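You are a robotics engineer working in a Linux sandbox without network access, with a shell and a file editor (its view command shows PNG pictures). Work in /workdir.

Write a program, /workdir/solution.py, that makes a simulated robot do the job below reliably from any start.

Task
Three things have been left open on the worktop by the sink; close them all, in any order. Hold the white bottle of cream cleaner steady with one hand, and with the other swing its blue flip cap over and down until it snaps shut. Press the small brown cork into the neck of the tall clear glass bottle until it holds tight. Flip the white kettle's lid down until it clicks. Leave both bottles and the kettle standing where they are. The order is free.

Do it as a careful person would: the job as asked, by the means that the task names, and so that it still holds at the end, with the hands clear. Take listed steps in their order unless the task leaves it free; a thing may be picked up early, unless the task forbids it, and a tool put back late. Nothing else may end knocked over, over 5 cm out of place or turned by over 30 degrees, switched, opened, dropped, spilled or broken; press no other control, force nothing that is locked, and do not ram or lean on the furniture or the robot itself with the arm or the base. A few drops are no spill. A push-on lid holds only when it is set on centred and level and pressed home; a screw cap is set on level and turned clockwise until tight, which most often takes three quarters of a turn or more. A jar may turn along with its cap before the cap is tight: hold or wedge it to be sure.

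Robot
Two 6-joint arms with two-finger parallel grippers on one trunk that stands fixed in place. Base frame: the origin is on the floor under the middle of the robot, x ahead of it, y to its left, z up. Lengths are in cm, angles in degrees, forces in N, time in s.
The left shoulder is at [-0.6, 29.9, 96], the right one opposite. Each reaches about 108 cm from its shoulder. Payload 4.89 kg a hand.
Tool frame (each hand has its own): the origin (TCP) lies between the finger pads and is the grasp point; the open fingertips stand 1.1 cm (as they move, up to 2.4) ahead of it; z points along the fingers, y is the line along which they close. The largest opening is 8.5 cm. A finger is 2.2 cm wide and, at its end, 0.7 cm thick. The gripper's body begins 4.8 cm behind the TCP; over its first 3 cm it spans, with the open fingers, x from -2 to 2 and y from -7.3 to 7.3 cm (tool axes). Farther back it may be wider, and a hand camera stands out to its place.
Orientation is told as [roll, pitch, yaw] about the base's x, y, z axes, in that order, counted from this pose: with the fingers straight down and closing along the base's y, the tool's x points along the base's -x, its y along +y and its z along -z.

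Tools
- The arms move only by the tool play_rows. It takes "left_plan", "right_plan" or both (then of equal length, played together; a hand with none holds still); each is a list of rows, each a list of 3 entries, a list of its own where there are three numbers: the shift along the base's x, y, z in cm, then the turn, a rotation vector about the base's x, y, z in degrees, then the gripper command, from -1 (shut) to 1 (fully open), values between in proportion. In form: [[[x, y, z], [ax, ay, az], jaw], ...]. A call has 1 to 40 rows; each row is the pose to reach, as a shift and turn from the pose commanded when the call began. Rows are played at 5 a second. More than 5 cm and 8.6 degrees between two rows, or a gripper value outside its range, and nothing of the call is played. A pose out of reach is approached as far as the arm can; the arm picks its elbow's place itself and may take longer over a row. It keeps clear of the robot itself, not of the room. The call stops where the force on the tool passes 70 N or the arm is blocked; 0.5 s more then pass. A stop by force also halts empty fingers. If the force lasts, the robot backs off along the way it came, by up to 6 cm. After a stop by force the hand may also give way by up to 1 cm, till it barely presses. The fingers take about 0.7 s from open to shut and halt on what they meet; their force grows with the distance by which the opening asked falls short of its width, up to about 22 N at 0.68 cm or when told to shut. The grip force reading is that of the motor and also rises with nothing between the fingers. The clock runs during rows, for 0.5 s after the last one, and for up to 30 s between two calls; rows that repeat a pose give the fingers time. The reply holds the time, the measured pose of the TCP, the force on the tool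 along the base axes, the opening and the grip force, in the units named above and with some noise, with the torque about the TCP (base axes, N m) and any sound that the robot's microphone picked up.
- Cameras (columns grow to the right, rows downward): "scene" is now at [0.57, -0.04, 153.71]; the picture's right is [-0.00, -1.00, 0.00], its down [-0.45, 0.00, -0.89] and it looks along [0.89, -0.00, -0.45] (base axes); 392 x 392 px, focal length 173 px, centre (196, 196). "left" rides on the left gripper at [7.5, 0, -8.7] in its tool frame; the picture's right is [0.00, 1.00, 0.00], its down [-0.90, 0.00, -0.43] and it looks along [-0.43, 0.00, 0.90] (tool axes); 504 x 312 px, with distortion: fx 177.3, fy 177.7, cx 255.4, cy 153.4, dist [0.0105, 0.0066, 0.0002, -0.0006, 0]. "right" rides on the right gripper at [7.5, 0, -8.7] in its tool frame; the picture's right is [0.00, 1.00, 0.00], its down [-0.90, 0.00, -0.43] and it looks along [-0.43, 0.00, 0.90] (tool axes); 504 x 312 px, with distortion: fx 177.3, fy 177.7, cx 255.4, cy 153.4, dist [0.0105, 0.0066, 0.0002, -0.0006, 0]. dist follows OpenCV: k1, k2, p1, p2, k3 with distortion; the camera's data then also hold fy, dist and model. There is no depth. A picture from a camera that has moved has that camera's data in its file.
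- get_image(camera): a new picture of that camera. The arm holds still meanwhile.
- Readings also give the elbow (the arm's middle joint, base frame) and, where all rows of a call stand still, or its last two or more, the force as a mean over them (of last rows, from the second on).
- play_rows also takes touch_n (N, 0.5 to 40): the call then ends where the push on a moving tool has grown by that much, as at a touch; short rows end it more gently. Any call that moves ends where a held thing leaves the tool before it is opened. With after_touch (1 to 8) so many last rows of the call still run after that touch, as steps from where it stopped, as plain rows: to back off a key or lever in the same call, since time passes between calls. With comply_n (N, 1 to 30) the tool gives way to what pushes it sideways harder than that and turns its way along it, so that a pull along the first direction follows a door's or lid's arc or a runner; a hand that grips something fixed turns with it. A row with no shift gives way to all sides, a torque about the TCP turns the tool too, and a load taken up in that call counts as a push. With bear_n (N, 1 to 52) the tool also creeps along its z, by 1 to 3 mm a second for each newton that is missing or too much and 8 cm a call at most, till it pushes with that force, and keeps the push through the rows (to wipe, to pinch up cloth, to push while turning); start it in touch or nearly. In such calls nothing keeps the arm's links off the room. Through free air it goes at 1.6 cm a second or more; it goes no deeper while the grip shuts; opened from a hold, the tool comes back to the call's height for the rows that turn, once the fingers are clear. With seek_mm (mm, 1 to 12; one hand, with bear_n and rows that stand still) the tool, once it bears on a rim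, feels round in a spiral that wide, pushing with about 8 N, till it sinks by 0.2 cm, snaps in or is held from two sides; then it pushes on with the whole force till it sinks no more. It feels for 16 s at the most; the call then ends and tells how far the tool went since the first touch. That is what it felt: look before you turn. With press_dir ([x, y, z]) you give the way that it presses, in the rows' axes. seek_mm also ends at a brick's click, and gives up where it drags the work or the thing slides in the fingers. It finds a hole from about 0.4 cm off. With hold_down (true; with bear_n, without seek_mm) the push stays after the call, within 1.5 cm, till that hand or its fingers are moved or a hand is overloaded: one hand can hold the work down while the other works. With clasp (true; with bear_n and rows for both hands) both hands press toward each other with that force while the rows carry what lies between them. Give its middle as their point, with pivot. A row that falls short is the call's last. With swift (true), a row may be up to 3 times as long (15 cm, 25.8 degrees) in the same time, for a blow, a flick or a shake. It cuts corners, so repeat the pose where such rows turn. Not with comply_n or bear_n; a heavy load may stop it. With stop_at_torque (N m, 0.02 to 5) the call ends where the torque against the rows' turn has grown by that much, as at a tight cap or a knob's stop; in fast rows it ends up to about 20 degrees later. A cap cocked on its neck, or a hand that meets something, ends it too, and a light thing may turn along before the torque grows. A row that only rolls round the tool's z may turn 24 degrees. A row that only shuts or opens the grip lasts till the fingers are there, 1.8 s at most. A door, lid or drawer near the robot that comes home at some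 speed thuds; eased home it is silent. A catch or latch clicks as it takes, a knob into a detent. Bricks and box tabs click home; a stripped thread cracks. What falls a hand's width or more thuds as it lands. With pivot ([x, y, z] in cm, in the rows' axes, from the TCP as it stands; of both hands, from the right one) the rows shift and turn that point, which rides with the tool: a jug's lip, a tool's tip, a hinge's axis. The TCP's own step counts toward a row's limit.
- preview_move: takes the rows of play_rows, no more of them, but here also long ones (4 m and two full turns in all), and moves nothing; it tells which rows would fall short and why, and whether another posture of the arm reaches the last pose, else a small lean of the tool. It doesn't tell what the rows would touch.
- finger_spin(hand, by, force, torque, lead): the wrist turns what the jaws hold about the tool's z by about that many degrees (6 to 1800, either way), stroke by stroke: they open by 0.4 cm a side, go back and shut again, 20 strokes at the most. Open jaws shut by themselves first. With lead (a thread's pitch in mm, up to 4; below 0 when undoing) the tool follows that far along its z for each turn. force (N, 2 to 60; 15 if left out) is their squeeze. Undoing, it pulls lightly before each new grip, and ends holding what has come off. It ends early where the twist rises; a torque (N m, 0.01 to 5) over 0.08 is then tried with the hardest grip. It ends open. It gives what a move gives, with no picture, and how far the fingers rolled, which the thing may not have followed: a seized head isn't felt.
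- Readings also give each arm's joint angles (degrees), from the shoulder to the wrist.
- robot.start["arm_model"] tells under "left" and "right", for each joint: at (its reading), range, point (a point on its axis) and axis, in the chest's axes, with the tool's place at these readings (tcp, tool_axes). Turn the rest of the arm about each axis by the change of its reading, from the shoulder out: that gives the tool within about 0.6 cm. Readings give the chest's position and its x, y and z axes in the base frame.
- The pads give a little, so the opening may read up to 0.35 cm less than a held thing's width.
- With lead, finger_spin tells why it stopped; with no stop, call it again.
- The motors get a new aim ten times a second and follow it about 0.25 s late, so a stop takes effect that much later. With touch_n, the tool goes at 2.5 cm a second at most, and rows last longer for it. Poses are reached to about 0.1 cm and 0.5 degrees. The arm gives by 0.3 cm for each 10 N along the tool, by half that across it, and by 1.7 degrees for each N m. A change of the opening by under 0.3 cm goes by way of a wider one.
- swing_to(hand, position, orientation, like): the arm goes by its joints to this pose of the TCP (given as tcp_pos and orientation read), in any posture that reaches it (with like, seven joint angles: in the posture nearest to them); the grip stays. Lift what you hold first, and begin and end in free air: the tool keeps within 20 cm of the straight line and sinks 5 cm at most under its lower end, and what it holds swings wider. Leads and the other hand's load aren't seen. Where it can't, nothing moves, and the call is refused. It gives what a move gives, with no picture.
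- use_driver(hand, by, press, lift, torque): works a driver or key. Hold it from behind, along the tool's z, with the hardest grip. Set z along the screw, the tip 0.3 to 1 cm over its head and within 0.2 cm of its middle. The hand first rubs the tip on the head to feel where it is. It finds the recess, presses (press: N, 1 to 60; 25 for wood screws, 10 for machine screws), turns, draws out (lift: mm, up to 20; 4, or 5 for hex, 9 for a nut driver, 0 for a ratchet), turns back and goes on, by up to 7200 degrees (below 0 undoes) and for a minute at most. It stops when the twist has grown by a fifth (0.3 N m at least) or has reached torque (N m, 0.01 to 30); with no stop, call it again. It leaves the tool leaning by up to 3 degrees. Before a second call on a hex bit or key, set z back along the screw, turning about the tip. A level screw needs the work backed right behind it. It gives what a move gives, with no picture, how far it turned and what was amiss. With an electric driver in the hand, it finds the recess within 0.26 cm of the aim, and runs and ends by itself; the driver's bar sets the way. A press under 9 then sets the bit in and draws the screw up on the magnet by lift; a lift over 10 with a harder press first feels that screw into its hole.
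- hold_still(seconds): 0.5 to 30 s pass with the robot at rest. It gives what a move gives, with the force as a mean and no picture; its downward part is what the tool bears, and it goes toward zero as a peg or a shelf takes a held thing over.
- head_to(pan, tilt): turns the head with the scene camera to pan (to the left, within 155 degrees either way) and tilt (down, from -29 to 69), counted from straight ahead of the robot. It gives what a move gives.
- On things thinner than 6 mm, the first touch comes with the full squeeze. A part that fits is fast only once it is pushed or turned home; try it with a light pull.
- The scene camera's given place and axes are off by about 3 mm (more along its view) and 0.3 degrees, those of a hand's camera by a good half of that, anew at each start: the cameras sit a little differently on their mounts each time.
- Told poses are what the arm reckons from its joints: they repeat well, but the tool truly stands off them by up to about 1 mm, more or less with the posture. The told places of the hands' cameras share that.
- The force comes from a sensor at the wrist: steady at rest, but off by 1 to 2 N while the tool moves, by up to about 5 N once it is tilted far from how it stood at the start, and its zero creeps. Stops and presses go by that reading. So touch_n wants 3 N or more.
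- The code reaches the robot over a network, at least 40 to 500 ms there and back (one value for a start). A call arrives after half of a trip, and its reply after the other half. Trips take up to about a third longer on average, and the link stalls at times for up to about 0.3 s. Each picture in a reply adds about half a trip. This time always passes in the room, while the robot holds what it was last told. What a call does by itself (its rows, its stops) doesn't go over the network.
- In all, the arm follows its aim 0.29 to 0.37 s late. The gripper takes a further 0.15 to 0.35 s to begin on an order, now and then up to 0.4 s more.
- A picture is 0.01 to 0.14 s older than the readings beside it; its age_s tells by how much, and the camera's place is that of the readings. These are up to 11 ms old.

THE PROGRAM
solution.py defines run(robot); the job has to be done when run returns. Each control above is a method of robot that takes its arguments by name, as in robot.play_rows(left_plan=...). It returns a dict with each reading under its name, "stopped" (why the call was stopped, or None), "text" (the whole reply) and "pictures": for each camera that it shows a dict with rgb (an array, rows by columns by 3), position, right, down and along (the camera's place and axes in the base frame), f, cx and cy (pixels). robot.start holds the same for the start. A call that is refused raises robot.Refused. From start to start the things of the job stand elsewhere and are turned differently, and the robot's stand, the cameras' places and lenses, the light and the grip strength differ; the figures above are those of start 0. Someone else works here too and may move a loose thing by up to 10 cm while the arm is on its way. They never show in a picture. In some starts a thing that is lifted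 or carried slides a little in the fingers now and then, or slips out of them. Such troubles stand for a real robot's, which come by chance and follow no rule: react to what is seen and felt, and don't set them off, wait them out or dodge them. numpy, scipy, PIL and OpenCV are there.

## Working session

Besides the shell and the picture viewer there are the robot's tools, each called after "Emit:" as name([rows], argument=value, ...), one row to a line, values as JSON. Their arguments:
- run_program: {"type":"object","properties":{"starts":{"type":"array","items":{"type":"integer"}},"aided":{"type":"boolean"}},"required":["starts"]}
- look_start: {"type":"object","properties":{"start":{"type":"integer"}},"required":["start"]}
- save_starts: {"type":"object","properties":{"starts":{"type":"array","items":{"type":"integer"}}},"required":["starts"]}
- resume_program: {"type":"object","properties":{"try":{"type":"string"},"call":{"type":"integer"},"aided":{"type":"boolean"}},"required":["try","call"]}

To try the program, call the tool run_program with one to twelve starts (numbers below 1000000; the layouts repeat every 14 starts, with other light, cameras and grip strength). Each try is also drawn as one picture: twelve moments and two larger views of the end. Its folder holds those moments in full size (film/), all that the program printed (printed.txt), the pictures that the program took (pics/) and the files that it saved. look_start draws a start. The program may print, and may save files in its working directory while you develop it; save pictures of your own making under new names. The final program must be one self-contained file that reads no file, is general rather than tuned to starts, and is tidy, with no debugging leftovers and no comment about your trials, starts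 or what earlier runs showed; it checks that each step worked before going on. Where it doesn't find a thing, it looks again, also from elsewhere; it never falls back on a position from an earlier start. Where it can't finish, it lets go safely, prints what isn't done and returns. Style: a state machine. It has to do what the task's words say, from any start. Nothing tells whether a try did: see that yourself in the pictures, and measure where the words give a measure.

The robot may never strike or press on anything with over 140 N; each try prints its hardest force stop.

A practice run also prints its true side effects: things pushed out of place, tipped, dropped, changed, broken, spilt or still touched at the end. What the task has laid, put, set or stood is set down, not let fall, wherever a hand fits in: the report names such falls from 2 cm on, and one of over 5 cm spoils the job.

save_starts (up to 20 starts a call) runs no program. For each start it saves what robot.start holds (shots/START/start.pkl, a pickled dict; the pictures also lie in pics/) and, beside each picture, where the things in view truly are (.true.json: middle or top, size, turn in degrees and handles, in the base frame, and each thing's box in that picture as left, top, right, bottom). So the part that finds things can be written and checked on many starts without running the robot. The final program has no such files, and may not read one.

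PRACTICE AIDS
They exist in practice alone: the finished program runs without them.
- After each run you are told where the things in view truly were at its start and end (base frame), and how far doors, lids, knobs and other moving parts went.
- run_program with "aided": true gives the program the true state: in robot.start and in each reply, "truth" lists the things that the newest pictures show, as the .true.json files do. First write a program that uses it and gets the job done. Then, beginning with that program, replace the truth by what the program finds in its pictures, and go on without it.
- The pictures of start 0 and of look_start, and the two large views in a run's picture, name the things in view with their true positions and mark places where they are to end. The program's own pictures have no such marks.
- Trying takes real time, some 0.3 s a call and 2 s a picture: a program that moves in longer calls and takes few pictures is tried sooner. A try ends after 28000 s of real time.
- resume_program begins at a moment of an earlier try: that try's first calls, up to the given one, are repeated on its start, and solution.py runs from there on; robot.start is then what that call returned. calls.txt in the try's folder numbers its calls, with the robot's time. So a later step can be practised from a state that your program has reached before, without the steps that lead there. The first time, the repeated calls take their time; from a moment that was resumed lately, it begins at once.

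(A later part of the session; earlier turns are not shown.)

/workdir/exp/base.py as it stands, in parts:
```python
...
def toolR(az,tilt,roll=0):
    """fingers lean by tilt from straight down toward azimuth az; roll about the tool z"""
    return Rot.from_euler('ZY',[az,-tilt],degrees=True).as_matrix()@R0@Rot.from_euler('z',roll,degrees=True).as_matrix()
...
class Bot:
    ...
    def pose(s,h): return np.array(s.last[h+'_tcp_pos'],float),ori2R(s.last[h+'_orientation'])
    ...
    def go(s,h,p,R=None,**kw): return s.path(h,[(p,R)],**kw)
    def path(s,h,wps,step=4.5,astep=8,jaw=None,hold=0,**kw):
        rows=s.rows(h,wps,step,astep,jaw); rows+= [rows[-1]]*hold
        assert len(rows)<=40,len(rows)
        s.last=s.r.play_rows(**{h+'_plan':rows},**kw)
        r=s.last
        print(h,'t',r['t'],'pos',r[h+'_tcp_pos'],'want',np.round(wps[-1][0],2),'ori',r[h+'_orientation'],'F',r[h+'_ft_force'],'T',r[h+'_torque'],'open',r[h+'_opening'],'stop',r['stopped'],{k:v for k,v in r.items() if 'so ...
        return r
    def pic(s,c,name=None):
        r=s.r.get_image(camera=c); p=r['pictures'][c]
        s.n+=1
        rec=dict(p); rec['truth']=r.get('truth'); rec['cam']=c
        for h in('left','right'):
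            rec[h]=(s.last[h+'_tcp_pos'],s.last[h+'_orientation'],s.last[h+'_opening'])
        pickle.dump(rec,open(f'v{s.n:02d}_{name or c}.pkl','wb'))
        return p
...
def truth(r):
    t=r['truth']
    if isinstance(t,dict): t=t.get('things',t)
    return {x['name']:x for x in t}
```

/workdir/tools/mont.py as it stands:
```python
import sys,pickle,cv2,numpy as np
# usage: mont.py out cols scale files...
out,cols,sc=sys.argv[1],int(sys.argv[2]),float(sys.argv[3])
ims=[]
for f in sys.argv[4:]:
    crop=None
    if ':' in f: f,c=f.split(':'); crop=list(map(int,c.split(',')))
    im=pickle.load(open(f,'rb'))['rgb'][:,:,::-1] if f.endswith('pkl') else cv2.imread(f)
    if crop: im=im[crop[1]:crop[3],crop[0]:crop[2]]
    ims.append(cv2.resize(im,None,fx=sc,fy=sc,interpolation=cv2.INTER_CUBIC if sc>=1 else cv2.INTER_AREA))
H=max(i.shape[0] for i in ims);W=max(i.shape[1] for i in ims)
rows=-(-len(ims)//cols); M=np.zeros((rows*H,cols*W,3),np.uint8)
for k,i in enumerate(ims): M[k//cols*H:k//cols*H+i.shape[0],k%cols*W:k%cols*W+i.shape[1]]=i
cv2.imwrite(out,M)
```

View /workdir/tmp/a.png

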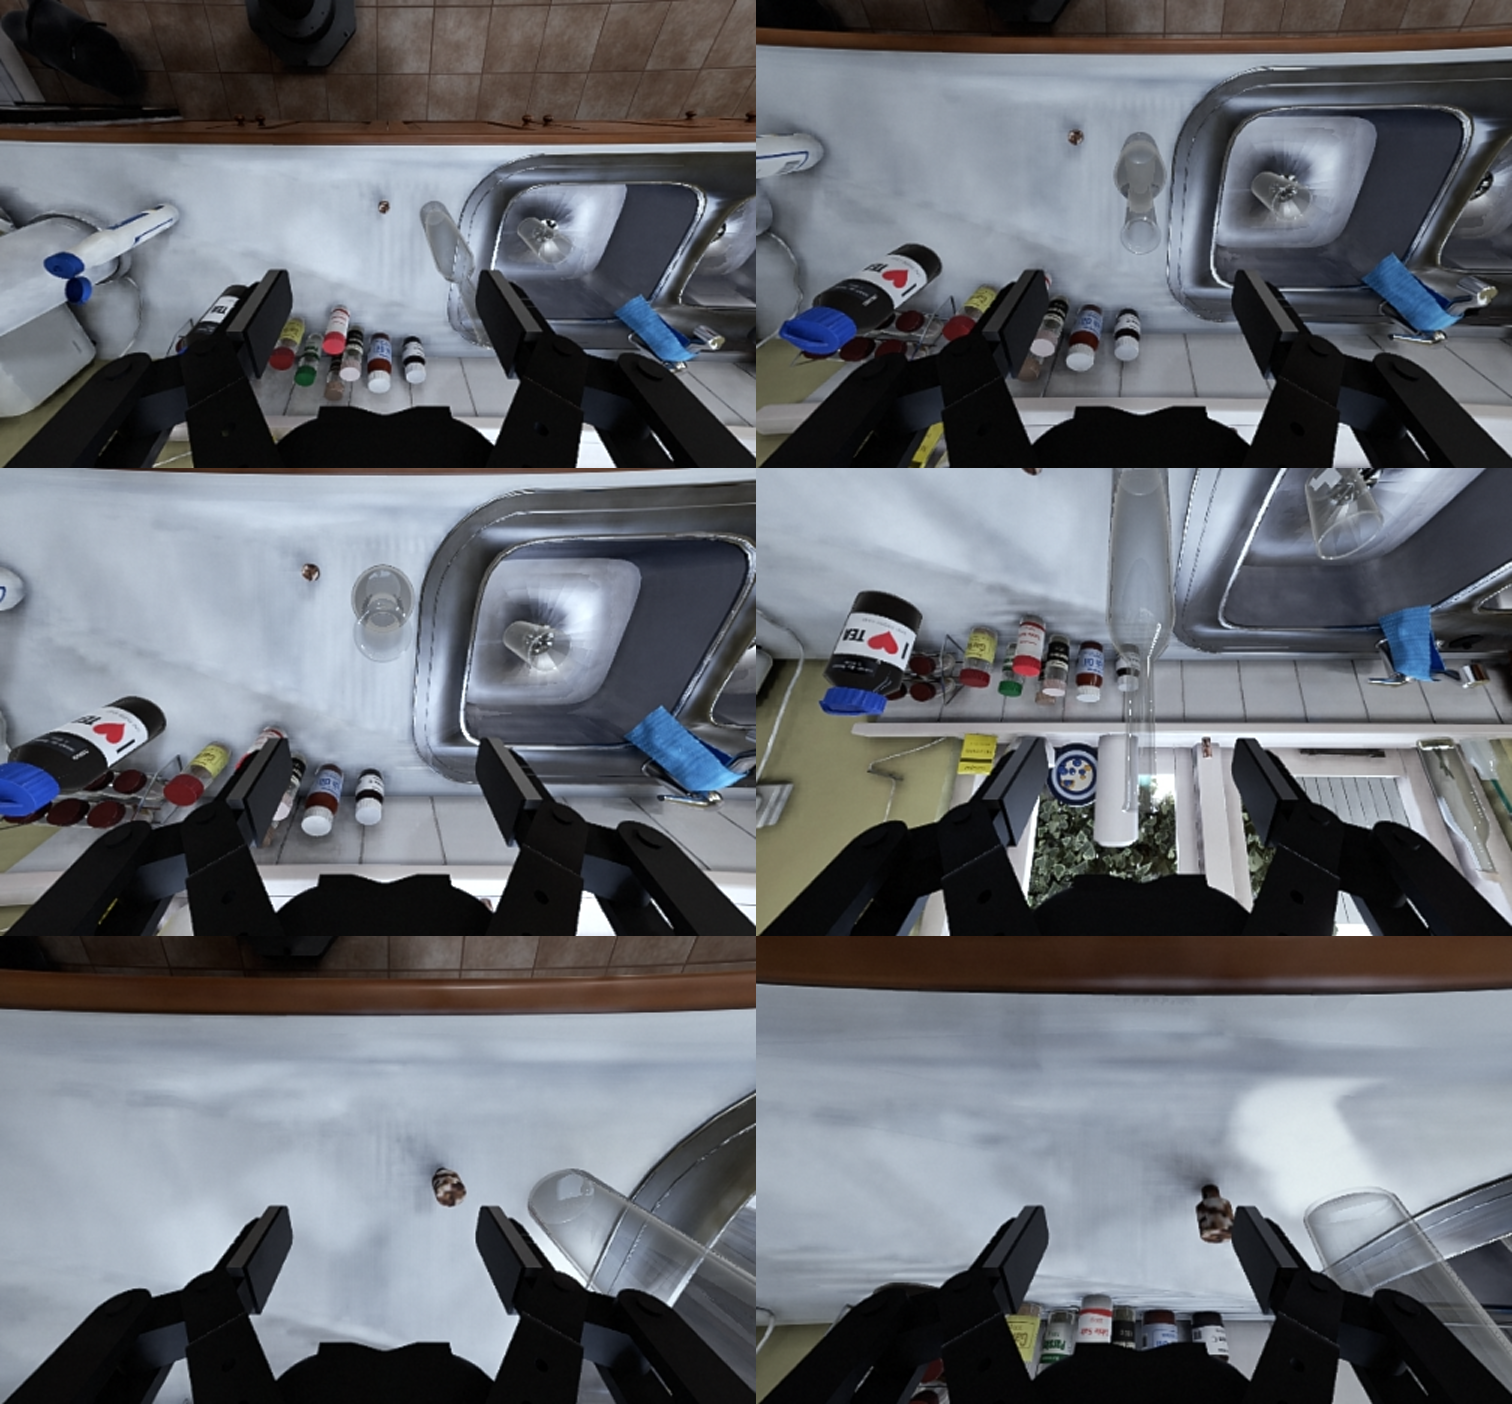

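View /workdir/tmp/b.png

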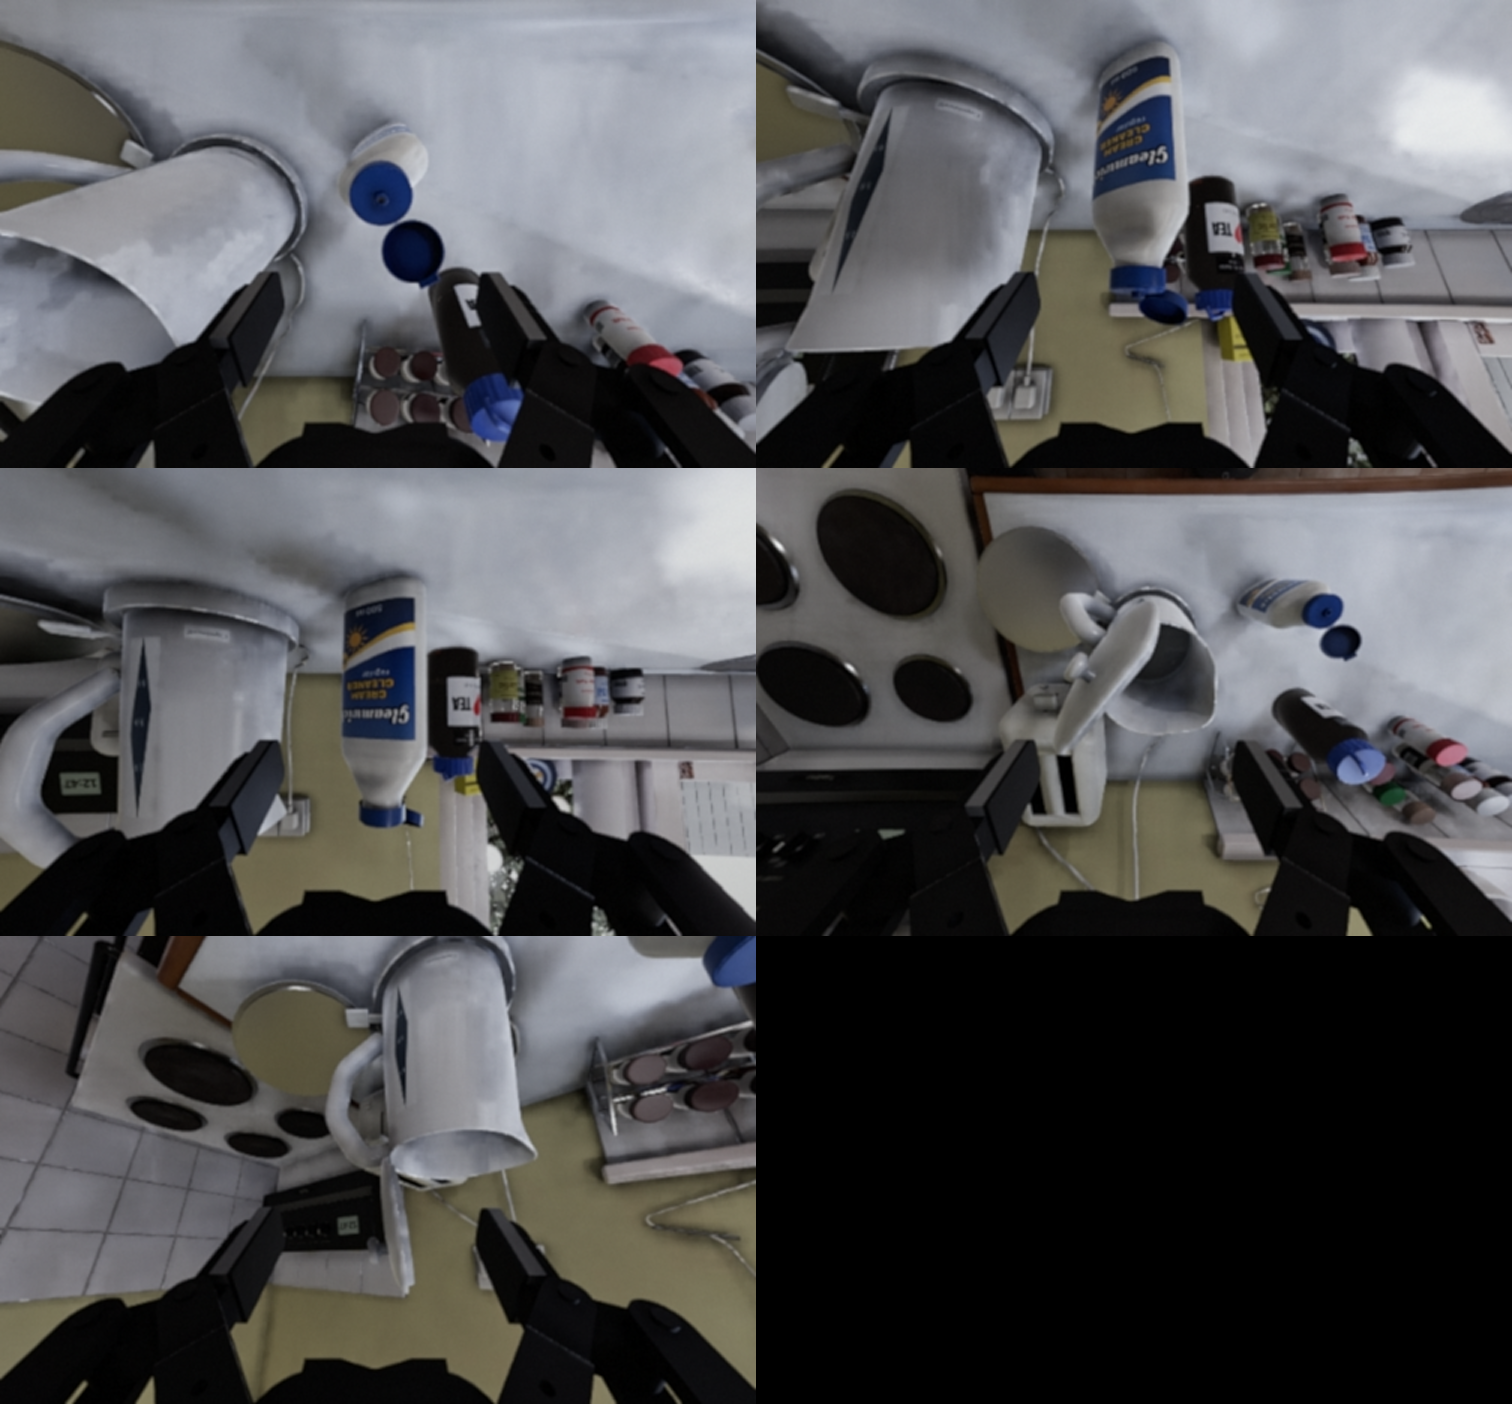

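```bash
cd /workdir; cat > tools/cam.py <<'E'
import numpy as np, cv2, pickle
class View:
    def __init__(s,p):
        if isinstance(p,str): p=pickle.load(open(p,'rb'))
        s.p=p; s.rgb=p['rgb']; s.c=np.array(p['position'],float)
        R=np.array([p['right'],p['down'],p['along']],float); u,_,vt=np.linalg.svd(R); s.R=u@vt
        s.K=np.array([[p['f'],0,p['cx']],[0,p.get('fy',p['f']),p['cy']],[0,0,1.]]); s.d=np.array(p.get('dist',np.zeros(5)),float)
    def px(s,P):
        P=np.asarray(P,float); q=(P-s.c)@s.R.T; x=q[...,0]/q[...,2]; y=q[...,1]/q[...,2]; r2=x*x+y*y
        k1,k2,p1,p2,k3=s.d; g=1+r2*(k1+r2*(k2+r2*k3))
        return np.stack([(x*g+2*p1*x*y+p2*(r2+2*x*x))*s.K[0,0]+s.K[0,2],(y*g+p1*(r2+2*y*y)+2*p2*x*y)*s.K[1,1]+s.K[1,2]],-1)
    def ray(s,uv):
        uv=np.asarray(uv,float); n=cv2.undistortPoints(uv.reshape(-1,1,2),s.K,s.d).reshape(uv.shape)
        d=np.concatenate([n,np.ones(n.shape[:-1]+(1,))],-1)@s.R
        return d/np.linalg.norm(d,axis=-1,keepdims=True)
    def at(s,uv,z):
        d=s.ray(uv); return s.c+d*((z-s.c[2])/d[...,2])[...,None]
    def plane(s,o,e1,e2,r1,r2,res):
        a=np.arange(r1[0],r1[1],res); b=np.arange(r2[0],r2[1],res)
        P=np.array(o,float)+a[None,:,None]*np.array(e1,float)+b[:,None,None]*np.array(e2,float)
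        m=s.px(P).astype(np.float32)
        return cv2.remap(s.rgb,m[...,0],m[...,1],cv2.INTER_CUBIC)
def tri(vs,uvs):
    A=np.zeros((3,3));b=np.zeros(3)
    for v,uv in zip(vs,uvs):
        d=v.ray(np.array(uv,float)); M=np.eye(3)-np.outer(d,d); A+=M; b+=M@v.c
    return np.linalg.solve(A,b)
E
python3 - <<'E'
import sys; sys.path.insert(0,'tools')
from cam import *
import glob
V=[View(f) for f in sorted(glob.glob('runs/003_start0/v*.pkl'))]
print(tri([V[1],V[2],V[4],V[5]],[((1075-756)/1.5,137/1.5),(311/1.5,(572-468)/1.5),(450/1.5,(1187-936)/1.5),((1215-756)/1.5,(1220-936)/1.5)]))
import pickle
for s in range(14):
    d=pickle.load(open(f'shots/{s}/start.pkl','rb')); v=View(d['pictures']['scene'])
    im=v.plane([0,0,91.5],[0,1,0],[1,0,0],(10,50),(44,74),0.2).astype(float)
    sc=cv2.GaussianBlur((im[...,0]-im[...,2])/(im.sum(-1)+30),(0,0),3); i,j=np.unravel_index(sc.argmax(),sc.shape); print(s,44+i*.2,10+j*.2,sc.max())
E
```

```text
Traceback (most recent call last):
  File "<stdin>", line 4, in <module>
  File "/workdir/tools/cam.py", line 6, in __init__
    R=np.array([p['right'],p['down'],p['along']],float); u,_,vt=np.linalg.svd(R); s.R=u@vt
ValueError: setting an array element with a sequence. The requested array has an inhomogeneous shape after 2 dimensions. The detected shape was (3, 3) + inhomogeneous part.
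```

```bash
cd /workdir; sed -i "s/rec\[h\]=(/rec['hand_'+h]=(/" exp/base.py; sed -i "s/R=np.array(\[p\['right'\],p\['down'\],p\['along'\]\],float)/R=np.array([np.cross(p['down'],p['along']),p['down'],p['along']],float)/" tools/cam.py
python3 - <<'E'
import sys; sys.path.insert(0,'tools')
from cam import *
import glob
V=[View(f) for f in sorted(glob.glob('runs/003_start0/v*.pkl'))]
print(tri([V[1],V[2],V[4],V[5]],[((1075-756)/1.5,137/1.5),(311/1.5,(572-468)/1.5),(450/1.5,(1187-936)/1.5),((1215-756)/1.5,(1220-936)/1.5)]))
import pickle
for s in range(14):
    d=pickle.load(open(f'shots/{s}/start.pkl','rb')); v=View(d['pictures']['scene'])
    im=v.plane([0,0,91.5],[0,1,0],[1,0,0],(10,50),(49,74),0.2).astype(float)
    sc=cv2.GaussianBlur((im[...,0]-im[...,2])/(im.sum(-1)+30),(0,0),3); i,j=np.unravel_index(sc.argmax(),sc.shape); print(s,49+i*.2,10+j*.2,sc.max())
E
```

```text
[56.97509137 35.12996439 92.47426491]
0 59.0 37.0 0.050790594056712234
1 59.2 35.400000000000006 0.002354674793727978
2 65.0 31.8 0.06136453027188568
3 58.4 36.2 0.036567785628940384
4 59.4 36.0 0.016344952041194318
5 69.0 29.200000000000003 0.0014147055582274855
6 59.2 31.400000000000002 0.017961700545077886
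7 64.2 23.4 0.08266591122415012
8 59.8 37.0 0.041074775708875674
9 63.6 40.8 0.02407949878122641
10 53.4 31.200000000000003 -0.013880098931222783
11 58.8 36.0 0.04183714556824823
12 59.2 36.0 0.004891282473316985
13 64.2 41.6 0.033908986647015235
```

```bash
cd /workdir; cat > exp/e2.py <<'E'
def run(robot):
    b=Bot(robot)
    T=truth(robot.start)
    g=np.array(T['tall glass bottle']['centre'])
    ck=np.array([56.97,35.13,92.])
    b.go('left',[47,33,115],toolR(0,0))
    b.go('left',[57,33,104],toolR(0,0))
    b.go('left',[62,35.13,101],toolR(0,0)); b.pic('left')
    b.go('left',[57,35.13,101],toolR(0,0),jaw=0.3); b.pic('left')
    b.go('left',[53,35.13,99],toolR(0,40)); 
    b.go('left',[55,35.13,95],toolR(0,40)); b.pic('left')
    b.go('left',[55,35.13,99],toolR(0,20)); 
    b.go('left',[56.97,35.13,99],toolR(0,0)); 
    b.go('left',[56.97,35.13,94.4],toolR(0,0),step=2); b.pic('left')
    b.go('left',[56.97,35.13,94.4],toolR(0,0),jaw=-1,hold=5); b.pic('left')
    b.go('left',[56.97,33,100],toolR(0,0)); b.pic('left')
    b.go('left',[54,31,132],toolR(0,0)); 
    b.go('left',[g[0]+7.5,g[1],131],toolR(0,0)); b.pic('left')
    b.go('left',[g[0]+3,g[1],131],toolR(0,0)); b.pic('left')
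    b.go('left',[g[0],g[1],131],toolR(0,0)); b.pic('left')
    b.go('left',[g[0],g[1],129.6],toolR(0,0)); b.pic('left')
    r=b.go('left',[g[0],g[1],126.5],toolR(0,0),step=0.3,touch_n=5); print(r['text']);b.pic('left')
    r=b.go('left',[g[0],g[1],126.0],toolR(0,0),step=0.2,touch_n=20); print(r['text']);b.pic('left')
    p,R=b.pose('left')
    b.go('left',p,R,jaw=0.2,hold=4)
    b.go('left',p+[0,0,6],R); b.pic('left')
    b.go('left',p+[-5,0,5],R);
    b.go('left',p+[-5,0,1],toolR(0,40)); b.pic('left')
E
cat exp/base.py exp/e2.py > solution.py
```

```text
(no output)
```

Emit:
run_program(starts=[0], aided=true)

```text
start 0: the program ran to its end; ended at 36 s after 36 calls; force stops 0; side effects: none; picture: runs/004_start0/film.png
truly, at the start (base frame, cm): cream cleaner middle [60.2, -13.5, 100.3], turned -58.0 degrees; cream cleaner flip lid middle [63.5, -11.4, 111.4], turned to 150.0 degrees (shut 0.0, open 150.0); tall glass bottle middle [59.3, 45.8, 107.5], turned -180.0 degrees; kettle lid middle [63.8, -38.7, 121.4], turned to 81.9 degrees (shut 0.0, open 82.0)
truly, at the end (base frame, cm): cream cleaner middle [60.2, -13.5, 100.3], turned -58.0 degrees; cream cleaner flip lid middle [63.5, -11.4, 111.4], turned to 150.0 degrees (shut 0.0, open 150.0); tall glass bottle middle [59.3, 45.8, 107.5], turned -180.0 degrees; kettle lid middle [63.8, -38.7, 121.4], turned to 81.9 degrees (shut 0.0, open 82.0); tall bottle's cork middle [59.3, 45.8, 125.4], turned -91.0 degrees
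truly, parts that move: cream cleaner flip lid turns from 0 (shut) to 150 (open) degrees: 150 at the start, 150 to 150 on the way, 150 at the end; kettle lid turns from 0 (shut) to 82 (open) degrees: 81.9 at the start, 81.9 to 81.9 on the way, 81.9 at the end
cp_pos: [33.12, -20.19, 136.16]
right_orientation: [0.1, -0.1, -0.1]
right_ft_force: [0.2, -0.3, 0.4]
right_torque: [0.03, 0.0, -0.02]
right_opening: 8.53
right_gripper_force: 0.1
right_joint angles: [16.1, -13.2, 0.0, 67.4, 54.3, 89.9, 16.2]
right_elbow: [-3.5, -44.01, 137.41]
left joints allow a turn about the tool's z of: [150.0, -190.0]
chest position: [0.01, -0.01, 96.0]
chest axes: [[1.0, 0.0, 0.0], [0.0, 1.0, 0.0], [0.0, 0.0, 1.0]]
head pan, tilt: [-0.2, 26.6]
stopped in row 8 (left hand): the force on the tool changed by as much as was asked; the commanded pose now lies on the row's line, as far along as the tool got
left t 29.5 pos [59.31, 45.79, 127.4] want [ 59.3  45.8 126. ] ori [-0.1, -0.3, 0.0] F [-0.1, -0.1, 1.4] T [0.06, 0.02, 0.0] open 2.28 stop stopped in row 12 (left hand): the force on the tool changed by as much as was asked; the commanded pose now lies on the row's line, as far along as the tool got {} []
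t: 29.5
left_tcp_pos: [59.31, 45.79, 127.4]
left_orientation: [-0.1, -0.3, 0.0]
left_ft_force: [-0.1, -0.1, 1.4]
left_torque: [0.06, 0.02, 0.0]
left_opening: 2.28
left_gripper_force: 21.7
left_joint angles: [-18.7, 6.4, 0.0, 63.7, 70.4, 89.8, -18.7]
left_elbow: [10.7, 42.89, 138.2]
right_tcp_pos: [33.1, -20.2, 136.16]
right_orientation: [0.1, -0.1, -0.1]
right_ft_force: [0.2, 0.3, 0.0]
right_torque: [-0.05, 0.02, 0.0]
right_opening: 8.53
right_gripper_force: 0.1
right_joint angles: [16.1, -13.2, 0.0, 67.4, 54.3, 89.9, 16.2]
right_elbow: [-3.5, -44.01, 137.41]
left joints allow a turn about the tool's z of: [150.0, -190.0]
chest position: [-0.0, -0.02, 96.0]
chest axes: [[1.0, 0.0, 0.0002], [0.0, 1.0, 0.0001], [-0.0002, -0.0001, 1.0]]
head pan, tilt: [-0.2, 26.6]
stopped in row 12 (left hand): the force on the tool changed by as much as was asked; the commanded pose now lies on the row's line, as far along as the tool got
left t 31.7 pos [59.32, 45.79, 127.3] want [ 59.31  45.79 127.4 ] ori [-0.1, -0.3, 0.0] F [0.1, 0.1, -0.2] T [-0.01, 0.03, -0.01] open 5.08 stop None {} []
left t 32.8 pos [59.33, 45.78, 133.37] want [ 59.31  45.79 133.4 ] ori [0.0, -0.4, 0.0] F [-0.2, -0.1, -0.4] T [0.02, -0.02, -0.01] open 5.08 stop None {} []
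left t 34.1 pos [54.23, 45.78, 132.49] want [ 54.31  45.79 132.4 ] ori [-0.2, -0.1, 0.0] F [0.2, -0.2, -0.1] T [0.02, 0.02, 0.0] open 5.08 stop None {} []
left t 35.8 pos [54.38, 45.81, 128.32] want [ 54.31  45.79 128.4 ] ori [-0.4, -39.5, 0.0] F [1.5, 0.2, 2.1] T [-0.07, 0.34, 0.0] open 5.08 stop None {} []
```

```bash
cd /workdir; grep '^left t' runs/004_start0/printed.txt | cut -c1-170 | sed -n '9,19p'; R=runs/004_start0; fs=""; for i in 01 02 03 04 05 06 07 08 09 10 11 12 13 14; do fs="$fs $R/v${i}_left.pkl:195,60,315,250"; done; python3 tools/mont.py tmp/a.png 7 2 $fs
```

```text
left t 13.8 pos [57.0, 35.13, 94.35] want [56.97 35.13 94.4 ] ori [0.3, 0.1, -0.1] F [0.1, 0.0, -0.1] T [0.0, 0.0, 0.01] open 5.52 stop None {} []
left t 15.7 pos [56.96, 35.17, 94.43] want [56.97 35.13 94.4 ] ori [-0.2, 0.1, 0.5] F [0.0, 0.2, 0.2] T [-0.02, 0.0, -0.01] open 2.28 stop None {} []
left t 16.9 pos [56.94, 32.96, 100.06] want [ 56.97  33.   100.  ] ori [-0.1, 0.0, -0.1] F [-0.2, 0.2, 0.0] T [-0.04, -0.04, -0.03] open 2.28 stop None {} []
left t 19.3 pos [53.93, 30.98, 131.92] want [ 54  31 132] ori [0.0, -0.1, -0.1] F [-0.5, 0.4, -1.0] T [-0.05, -0.07, -0.01] open 2.28 stop None {} []
left t 21.0 pos [66.88, 45.88, 131.06] want [ 66.8  45.8 131. ] ori [0.2, 0.0, -0.1] F [-0.1, -0.4, 0.4] T [0.04, -0.02, -0.01] open 2.28 stop None {} []
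left t 22.2 pos [62.35, 45.74, 130.91] want [ 62.3  45.8 131. ] ori [0.2, 0.0, -0.1] F [0.3, 0.4, -0.6] T [-0.04, 0.05, -0.01] open 2.28 stop None {} []
left t 23.4 pos [59.23, 45.83, 131.04] want [ 59.3  45.8 131. ] ori [-0.3, 0.0, -0.1] F [0.0, -0.4, 0.4] T [0.04, 0.0, -0.01] open 2.28 stop None {} []
left t 24.4 pos [59.32, 45.82, 129.6] want [ 59.3  45.8 129.6] ori [0.2, 0.0, 0.5] F [-0.5, 0.1, -0.4] T [-0.01, -0.08, 0.01] open 2.28 stop None {} []
left t 26.6 pos [59.3, 45.76, 128.21] want [ 59.3  45.8 126.5] ori [0.2, 0.1, -0.1] F [-0.4, -0.2, 0.7] T [0.01, -0.04, 0.0] open 2.28 stop stopped in row 8 (left hand): 
left t 29.5 pos [59.31, 45.79, 127.4] want [ 59.3  45.8 126. ] ori [-0.1, -0.3, 0.0] F [-0.1, -0.1, 1.4] T [0.06, 0.02, 0.0] open 2.28 stop stopped in row 12 (left hand):
left t 31.7 pos [59.32, 45.79, 127.3] want [ 59.31  45.79 127.4 ] ori [-0.1, -0.3, 0.0] F [0.1, 0.1, -0.2] T [-0.01, 0.03, -0.01] open 5.08 stop None {} []
```

View /workdir/tmp/a.png

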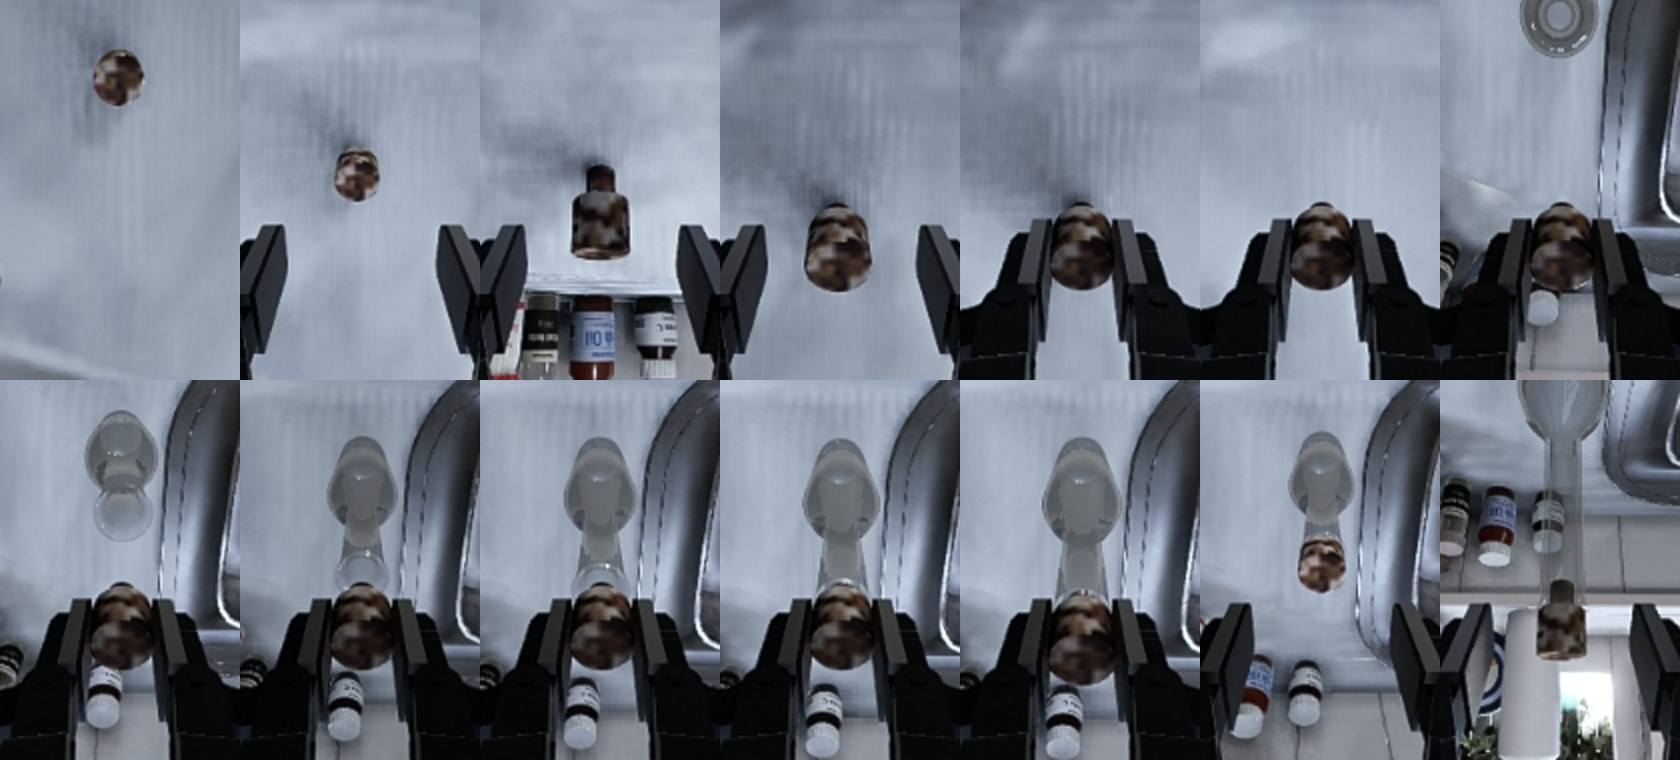

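```bash
cd /workdir; grep -iE 'sound|click|thud|hear' runs/004_start0/printed.txt | head; sed -n '20,30p' runs/004_start0/calls.txt; python3 - <<'E'
import sys; sys.path.insert(0,'tools')
from cam import *
import glob
V=[View(f) for f in sorted(glob.glob('runs/004_start0/v*.pkl'))]
W=[View(f) for f in sorted(glob.glob('runs/003_start0/v*.pkl'))]
def grid(im,r1,r2,res,st=1):
    im=im.copy()
    for a in np.arange(np.ceil(r1[0]),r1[1],st): im[::4,int(round((a-r1[0])/res))%im.shape[1]]=(0,255,0)
    for b in np.arange(np.ceil(r2[0]),r2[1],st): im[int(round((b-r2[0])/res))%im.shape[0],::4]=(0,255,0)
    return im
a=grid(V[2].plane([56.97,35.13,95],[0,1,0],[0,0,-1],(-2,2),(0,6),0.01),(-2,2),(0,6),0.01)
b=grid(V[13].plane([59.3,45.8,128],[0,1,0],[0,0,-1],(-2,2),(0,6),0.01),(-2,2),(0,6),0.01)
c=grid(W[3].plane([59.3,45.8,126],[0,1,0],[0,0,-1],(-5,5),(0,36),0.06),(-5,5),(0,36),0.06,2)
d=grid(W[2].plane([59.3,45.8,125],[0,1,0],[1,0,0],(-2,2),(-3,3),0.01),(-2,2),(-3,3),0.01)
e=grid(W[8].plane([60.2,-13.5,114],[0,1,0],[0,0,-1],(-6,6),(0,24),0.04),(-6,6),(0,24),0.04,2)
cv2.imwrite('tmp/a.png',np.hstack([x[:600] for x in(a,b,c,d,e)])[:,:,::-1])
E
```

```text
20 21.1 s get_image
21 22.2 s play_rows
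22 22.3 s get_image
23 23.4 s play_rows
24 23.4 s get_image
25 24.4 s play_rows
26 24.4 s get_image
27 26.6 s play_rows
28 26.6 s get_image
29 29.5 s play_rows
30 29.6 s get_image
```

View /workdir/tmp/a.png

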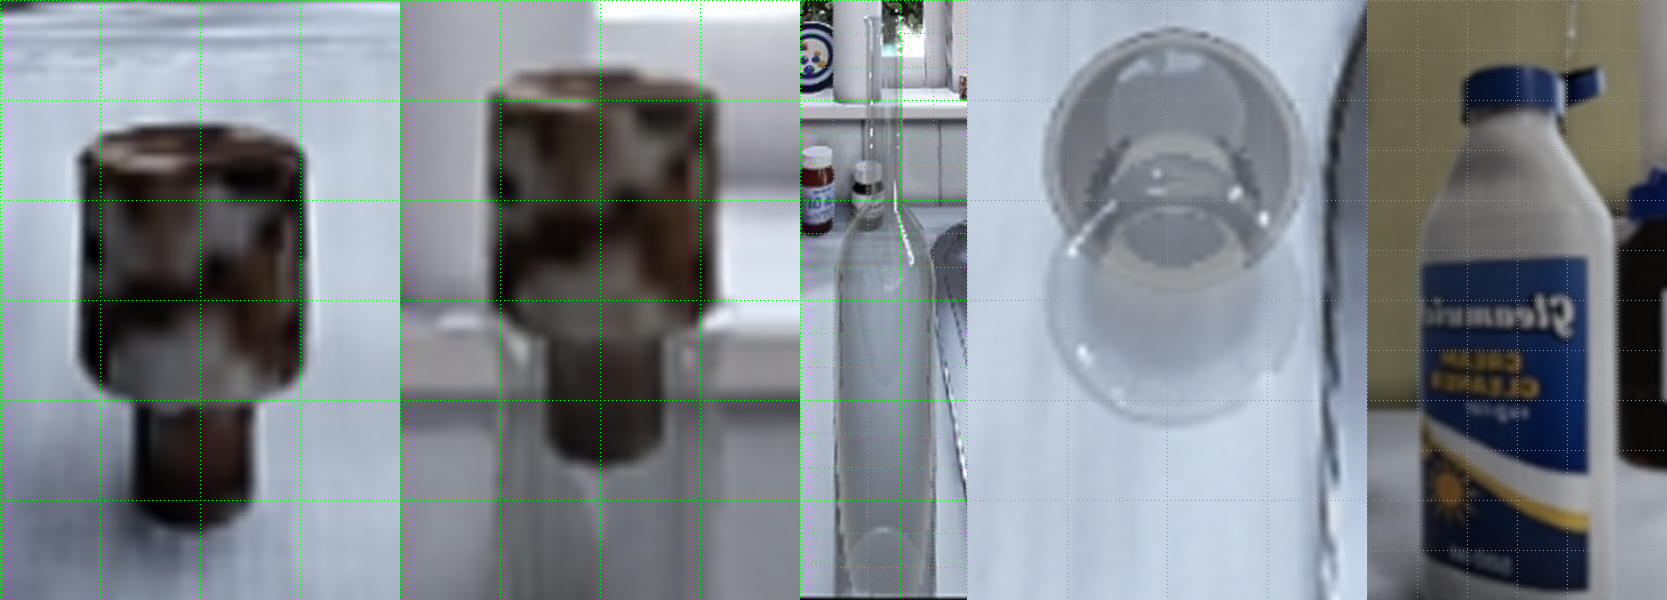

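```bash
cd /workdir; python3 - <<'E'
s=open('exp/base.py').read()
s=s.replace("""        print(h,'t',r['t'],'pos',r[h+'_tcp_pos'],'want',np.round(wps[-1][0],2),'ori',r[h+'_orientation'],'F',r[h+'_ft_force'],'T',r[h+'_torque'],'open',r[h+'_opening'],'stop',r['stopped'],{k:v for k,v in r.items() if 'sound' in k or 'hear' in k},list(r.get('pictures',{})))
        return r""","""        s.show(h,r,wps[-1][0])
        return r
    def show(s,h,r,want=None):
        extra=[l[:110] for l in r['text'].split('\\n') if not l.startswith(('t:','left','right','chest','head'))]
        print(h[0],r['t'],r[h+'_tcp_pos'],None if want is None else np.round(want,2),r[h+'_orientation'],'F',r[h+'_ft_force'],'o',r[h+'_opening'],*extra)""")
open('exp/base.py','w').write(s)
E
cat > exp/e3.py <<'E'
def run(robot):
    b=Bot(robot)
    g=[59.3,45.8]
    for z in [129,128.6,128.4,128.3,128.2,128.1,128.0]:
        b.go('left',[g[0],g[1],z],toolR(0,0),hold=2)
    for z in [128.2,128.4,128.7]:
        b.go('left',[g[0],g[1],z],toolR(0,0),hold=2)
    for z in [128,127.8,127.6,127.4,127.2]:
        b.go('left',[g[0],g[1],z],toolR(0,0),hold=2)
    for z in [127.6,127.8,128,128.3,128.6]:
        b.go('left',[g[0],g[1],z],toolR(0,0),hold=2)
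E
cat exp/base.py exp/e3.py > solution.py
```

```text
(no output)
```

Emit:
resume_program(try="runs/004_start0", call=25, aided=true)

```text
start 0: the program ran to its end; ended at 50 s after 20 calls; force stops 0; side effects: tall bottle/cap is still touched; picture: runs/005_start0/film.png
truly, at the start (base frame, cm): cream cleaner middle [60.2, -13.5, 100.3], turned -58.0 degrees; cream cleaner flip lid middle [63.5, -11.4, 111.4], turned to 150.0 degrees (shut 0.0, open 150.0); tall glass bottle middle [59.3, 45.8, 107.5], turned -180.0 degrees; kettle lid middle [63.8, -38.7, 121.4], turned to 81.9 degrees (shut 0.0, open 82.0)
truly, at the end (base frame, cm): cream cleaner middle [60.2, -13.5, 100.3], turned -58.0 degrees; cream cleaner flip lid middle [63.5, -11.4, 111.4], turned to 150.0 degrees (shut 0.0, open 150.0); tall glass bottle middle [59.3, 45.8, 107.5], turned -179.0 degrees; kettle lid middle [63.8, -38.7, 121.4], turned to 81.9 degrees (shut 0.0, open 82.0); tall bottle's cork middle [59.3, 45.8, 126.7], turned -90.0 degrees
truly, parts that move: cream cleaner flip lid turns from 0 (shut) to 150 (open) degrees: 150 at the start, 150 to 150 on the way, 150 at the end; kettle lid turns from 0 (shut) to 82 (open) degrees: 81.9 at the start, 81.9 to 81.9 on the way, 81.9 at the end
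l 25.6 [59.32, 45.76, 129.0] [ 59.3  45.8 129. ] [-0.3, 0.0, -0.2] F [0.2, 0.0, -0.2] o 2.28
l 26.9 [59.33, 45.84, 128.59] [ 59.3  45.8 128.6] [0.2, 0.0, -0.2] F [-0.3, 0.0, 0.3] o 2.28
l 28.2 [59.21, 45.76, 128.38] [ 59.3  45.8 128.4] [0.2, 0.0, -0.2] F [0.3, -0.2, 0.1] o 2.28
l 29.5 [59.32, 45.79, 128.35] [ 59.3  45.8 128.3] [-0.3, 0.0, 0.3] F [0.2, 0.0, -0.3] o 2.28
l 30.8 [59.32, 45.79, 128.22] [ 59.3  45.8 128.2] [0.1, 0.0, -0.1] F [-0.1, -0.1, 0.0] o 2.28
l 32.1 [59.31, 45.79, 128.21] [ 59.3  45.8 128.1] [0.1, 0.0, -0.1] F [0.1, 0.2, 2.5] o 2.28
l 33.4 [59.3, 45.78, 128.19] [ 59.3  45.8 128. ] [0.1, -0.1, -0.1] F [0.0, 0.4, 7.0] o 2.28
l 34.7 [59.29, 45.84, 128.19] [ 59.3  45.8 128.2] [-0.3, -0.2, 0.4] F [0.4, -1.0, 7.3] o 2.28
l 36.0 [59.29, 45.82, 128.2] [ 59.3  45.8 128.4] [0.1, 0.2, -0.1] F [-0.5, 0.0, 3.1] o 2.28
l 37.3 [59.33, 45.85, 128.53] [ 59.3  45.8 128.7] [0.2, 0.3, -0.1] F [0.4, 0.0, -0.5] o 2.28
l 38.6 [59.26, 45.76, 128.21] [ 59.3  45.8 128. ] [-0.3, -0.3, -0.1] F [-0.1, 0.6, 3.0] o 2.28
l 39.9 [59.31, 45.73, 128.09] [ 59.3  45.8 127.8] [0.3, -0.1, 0.3] F [-0.8, -0.1, 10.7] o 2.28 heard: snap
l 41.1 [59.26, 45.82, 127.99] [ 59.3  45.8 127.6] [-0.1, -0.5, -0.2] F [0.4, 0.1, 17.1] o 2.28
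l 42.4 [59.3, 45.79, 127.36] [ 59.3  45.8 127.4] [0.0, 0.0, -0.1] F [-0.6, 0.2, 17.8] o 2.28
l 43.7 [59.29, 45.82, 127.36] [ 59.3  45.8 127.2] [0.1, -0.1, -0.1] F [-0.1, -0.8, 21.5] o 2.28
l 45.0 [59.34, 45.79, 127.37] [ 59.3  45.8 127.6] [0.1, 0.5, 0.3] F [-0.8, -0.3, 17.8] o 2.28 heard: pop
l 46.3 [59.31, 45.8, 127.37] [ 59.3  45.8 127.8] [-0.2, 0.2, 0.3] F [-0.5, 0.1, 5.9] o 2.28
l 47.6 [59.31, 45.8, 127.7] [ 59.3  45.8 128. ] [-0.2, 0.2, -0.2] F [0.1, -0.3, -0.4] o 2.28
l 48.9 [59.3, 45.8, 128.26] [ 59.3  45.8 128.3] [-0.2, 0.2, -0.2] F [0.0, -0.3, -0.4] o 2.28
l 50.2 [59.3, 45.79, 128.67] [ 59.3  45.8 128.6] [0.3, -0.3, 0.3] F [0.1, 0.5, -0.4] o 2.28
```

```bash
cd /workdir; cat >> exp/base.py <<'E'
def rel(b,h,shifts,jaw=None,**kw):
    if jaw is not None: b.jaw[h]=jaw
    b.last=b.r.play_rows(**{h+'_plan':[[list(map(float,s)),[0,0,0],b.jaw[h]] for s in shifts]},**kw)
    b.show(h,b.last); return b.last
def line(d,step,hold=0):
    d=np.array(d,float); n=max(1,int(np.ceil(np.linalg.norm(d)/step)))
    return [d*i/n for i in range(1,n+1)]+[d]*hold
E
cat > exp/e4.py <<'E'
def run(robot):
    b=Bot(robot)
    g=np.array([59.3,45.8])
    for off in [0.1,0.2,0.3,0.45,0.6,-0.2,-0.3,-0.45]:
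        print('off',off)
        b.go('left',[g[0]+off,g[1],130],toolR(0,0))
        r=rel(b,'left',line([0,0,-2.2],0.15),touch_n=3)
        r=b.r.get_image(camera='left')
        print([(t['name'],t['centre'],t.get('tilt')) for t in r['truth'] if 'bottle' in t['name']])
        p,_=b.pose('left')
        rel(b,'left',line([0,0,130-p[2]],0.5))
    b.go('left',[g[0],g[1],130],toolR(0,0))
    r=rel(b,'left',line([0,0,-2.2],0.15),touch_n=3)
    r=rel(b,'left',[[0,0,0]]*5,bear_n=6)
    r=rel(b,'left',[[0,0,0]]*5,bear_n=9)
    r=rel(b,'left',[[0,0,0]]*5,bear_n=12); print(r.keys())
    r=rel(b,'left',line([0,0,0.3],0.1,2))
    r=rel(b,'left',line([0,0,0.3],0.1,2))
    r=rel(b,'left',line([0,0,0.3],0.1,2))
E
cat exp/base.py exp/e4.py > solution.py
```

```text
(no output)
```

Emit:
resume_program(try="runs/004_start0", call=25, aided=true)

```text
start 0: the program ran to its end; ended at 85 s after 40 calls; force stops 0; side effects: tall bottle/cap is still touched; picture: runs/006_start0/film.png
truly, at the start (base frame, cm): cream cleaner middle [60.2, -13.5, 100.3], turned -58.0 degrees; cream cleaner flip lid middle [63.5, -11.4, 111.4], turned to 150.0 degrees (shut 0.0, open 150.0); tall glass bottle middle [59.3, 45.8, 107.5], turned -180.0 degrees; kettle lid middle [63.8, -38.7, 121.4], turned to 81.9 degrees (shut 0.0, open 82.0)
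truly, at the end (base frame, cm): cream cleaner middle [60.2, -13.5, 100.3], turned -58.0 degrees; cream cleaner flip lid middle [63.5, -11.4, 111.4], turned to 150.0 degrees (shut 0.0, open 150.0); tall glass bottle middle [59.3, 45.7, 107.7], turned -179.0 degrees; kettle lid middle [63.8, -38.7, 121.4], turned to 81.9 degrees (shut 0.0, open 82.0); tall bottle's cork middle [59.3, 45.8, 125.6], turned -102.0 degrees
truly, parts that move: cream cleaner flip lid turns from 0 (shut) to 150 (open) degrees: 150 at the start, 150 to 150 on the way, 150 at the end; kettle lid turns from 0 (shut) to 82 (open) degrees: 81.9 at the start, 81.9 to 81.9 on the way, 81.9 at the end
0.4, 0.5] o 2.28 stopped in row 15 (left hand): the force on the tool changed by as much as was asked; the commanded pose now l
[('tall glass bottle', [59.2, 45.8, 107.5], 0), ("tall bottle's cork", [59.1, 45.8, 125.6], 0)]
l 57.3 [59.11, 45.8, 129.95] None [-0.3, 0.0, 0.3] F [-0.1, 0.1, -0.5] o 2.28
off -0.3
l 58.2 [59.0, 45.82, 130.07] [ 59.   45.8 130. ] [0.2, 0.0, -0.2] F [0.0, -0.1, 0.0] o 2.28
l 61.9 [58.99, 45.8, 128.22] None [0.2, 0.0, -0.2] F [0.0, -0.1, 0.7] o 2.28 stopped in row 15 (left hand): the force on the tool changed by as much as was asked; the commanded pose now l
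[('tall glass bottle', [59.3, 45.8, 107.5], 0), ("tall bottle's cork", [59.0, 45.8, 125.6], 0)]
l 63.4 [58.99, 45.8, 129.96] None [0.2, 0.0, -0.2] F [-0.3, -0.1, -0.3] o 2.28
off -0.45
l 64.3 [58.82, 45.8, 130.02] [ 58.85  45.8  130.  ] [0.2, 0.0, -0.2] F [0.1, -0.4, 0.1] o 2.28
l 68.2 [58.85, 45.78, 128.02] None [0.2, 0.0, -0.2] F [-0.1, 0.4, 0.9] o 2.28 stopped in row 15 (left hand): the force on the tool changed by as much as was asked; the commanded pose now l
[('tall glass bottle', [59.3, 45.8, 107.5], 0), ("tall bottle's cork", [58.9, 45.8, 125.4], 0)]
l 69.8 [58.86, 45.79, 129.99] None [0.2, 0.0, -0.2] F [-0.1, 0.2, -0.2] o 2.28
l 70.7 [59.26, 45.77, 129.99] [ 59.3  45.8 130. ] [-0.3, 0.0, 0.3] F [-0.2, -0.1, -0.3] o 2.28
l 74.4 [59.26, 45.79, 128.2] None [-0.3, 0.0, 0.3] F [-0.4, -0.6, 0.6] o 2.28 stopped in row 15 (left hand): the force on the tool changed by as much as was asked; the commanded pose now l
l 76.1 [59.24, 45.78, 128.18] None [-0.2, -0.1, 0.3] F [-0.6, -0.1, 6.5] o 2.28
l 77.8 [59.22, 45.77, 128.17] None [-0.2, -0.2, 0.3] F [0.1, -0.2, 8.7] o 2.28
l 79.5 [59.23, 45.8, 128.06] None [-0.2, -0.3, 0.2] F [-0.3, 0.6, 11.1] o 2.28 heard: snap
dict_keys(['stopped', 'text', 't', 'left_tcp_pos', 'left_orientation', 'left_ft_force', 'left_mean force', 'left_torque', 'left_opening', 'left_gripper_force', 'left_joint angles', 'left_elbow', 'right_tcp_pos', 'right_orientation', 'right_ft_force', 'right_mean force', 'right_torque', 'right_opening', 'right_gripper_force', 'right_joint angles', 'right_elbow', "left joints allow a turn about the tool's z of", 'chest position', 'chest axes', 'head pan, tilt', 'heard', 'truth', 'pictures'])
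l 81.2 [59.22, 45.82, 128.06] None [-0.2, -0.1, 0.3] F [0.1, 0.4, 5.5] o 2.28
l 82.8 [59.32, 45.82, 128.07] None [-0.2, 0.0, 0.3] F [-0.8, 0.6, -2.3] o 2.28
l 84.5 [59.31, 45.82, 128.25] None [-0.3, 0.0, 0.3] F [0.1, -0.2, -4.0] o 2.28
```

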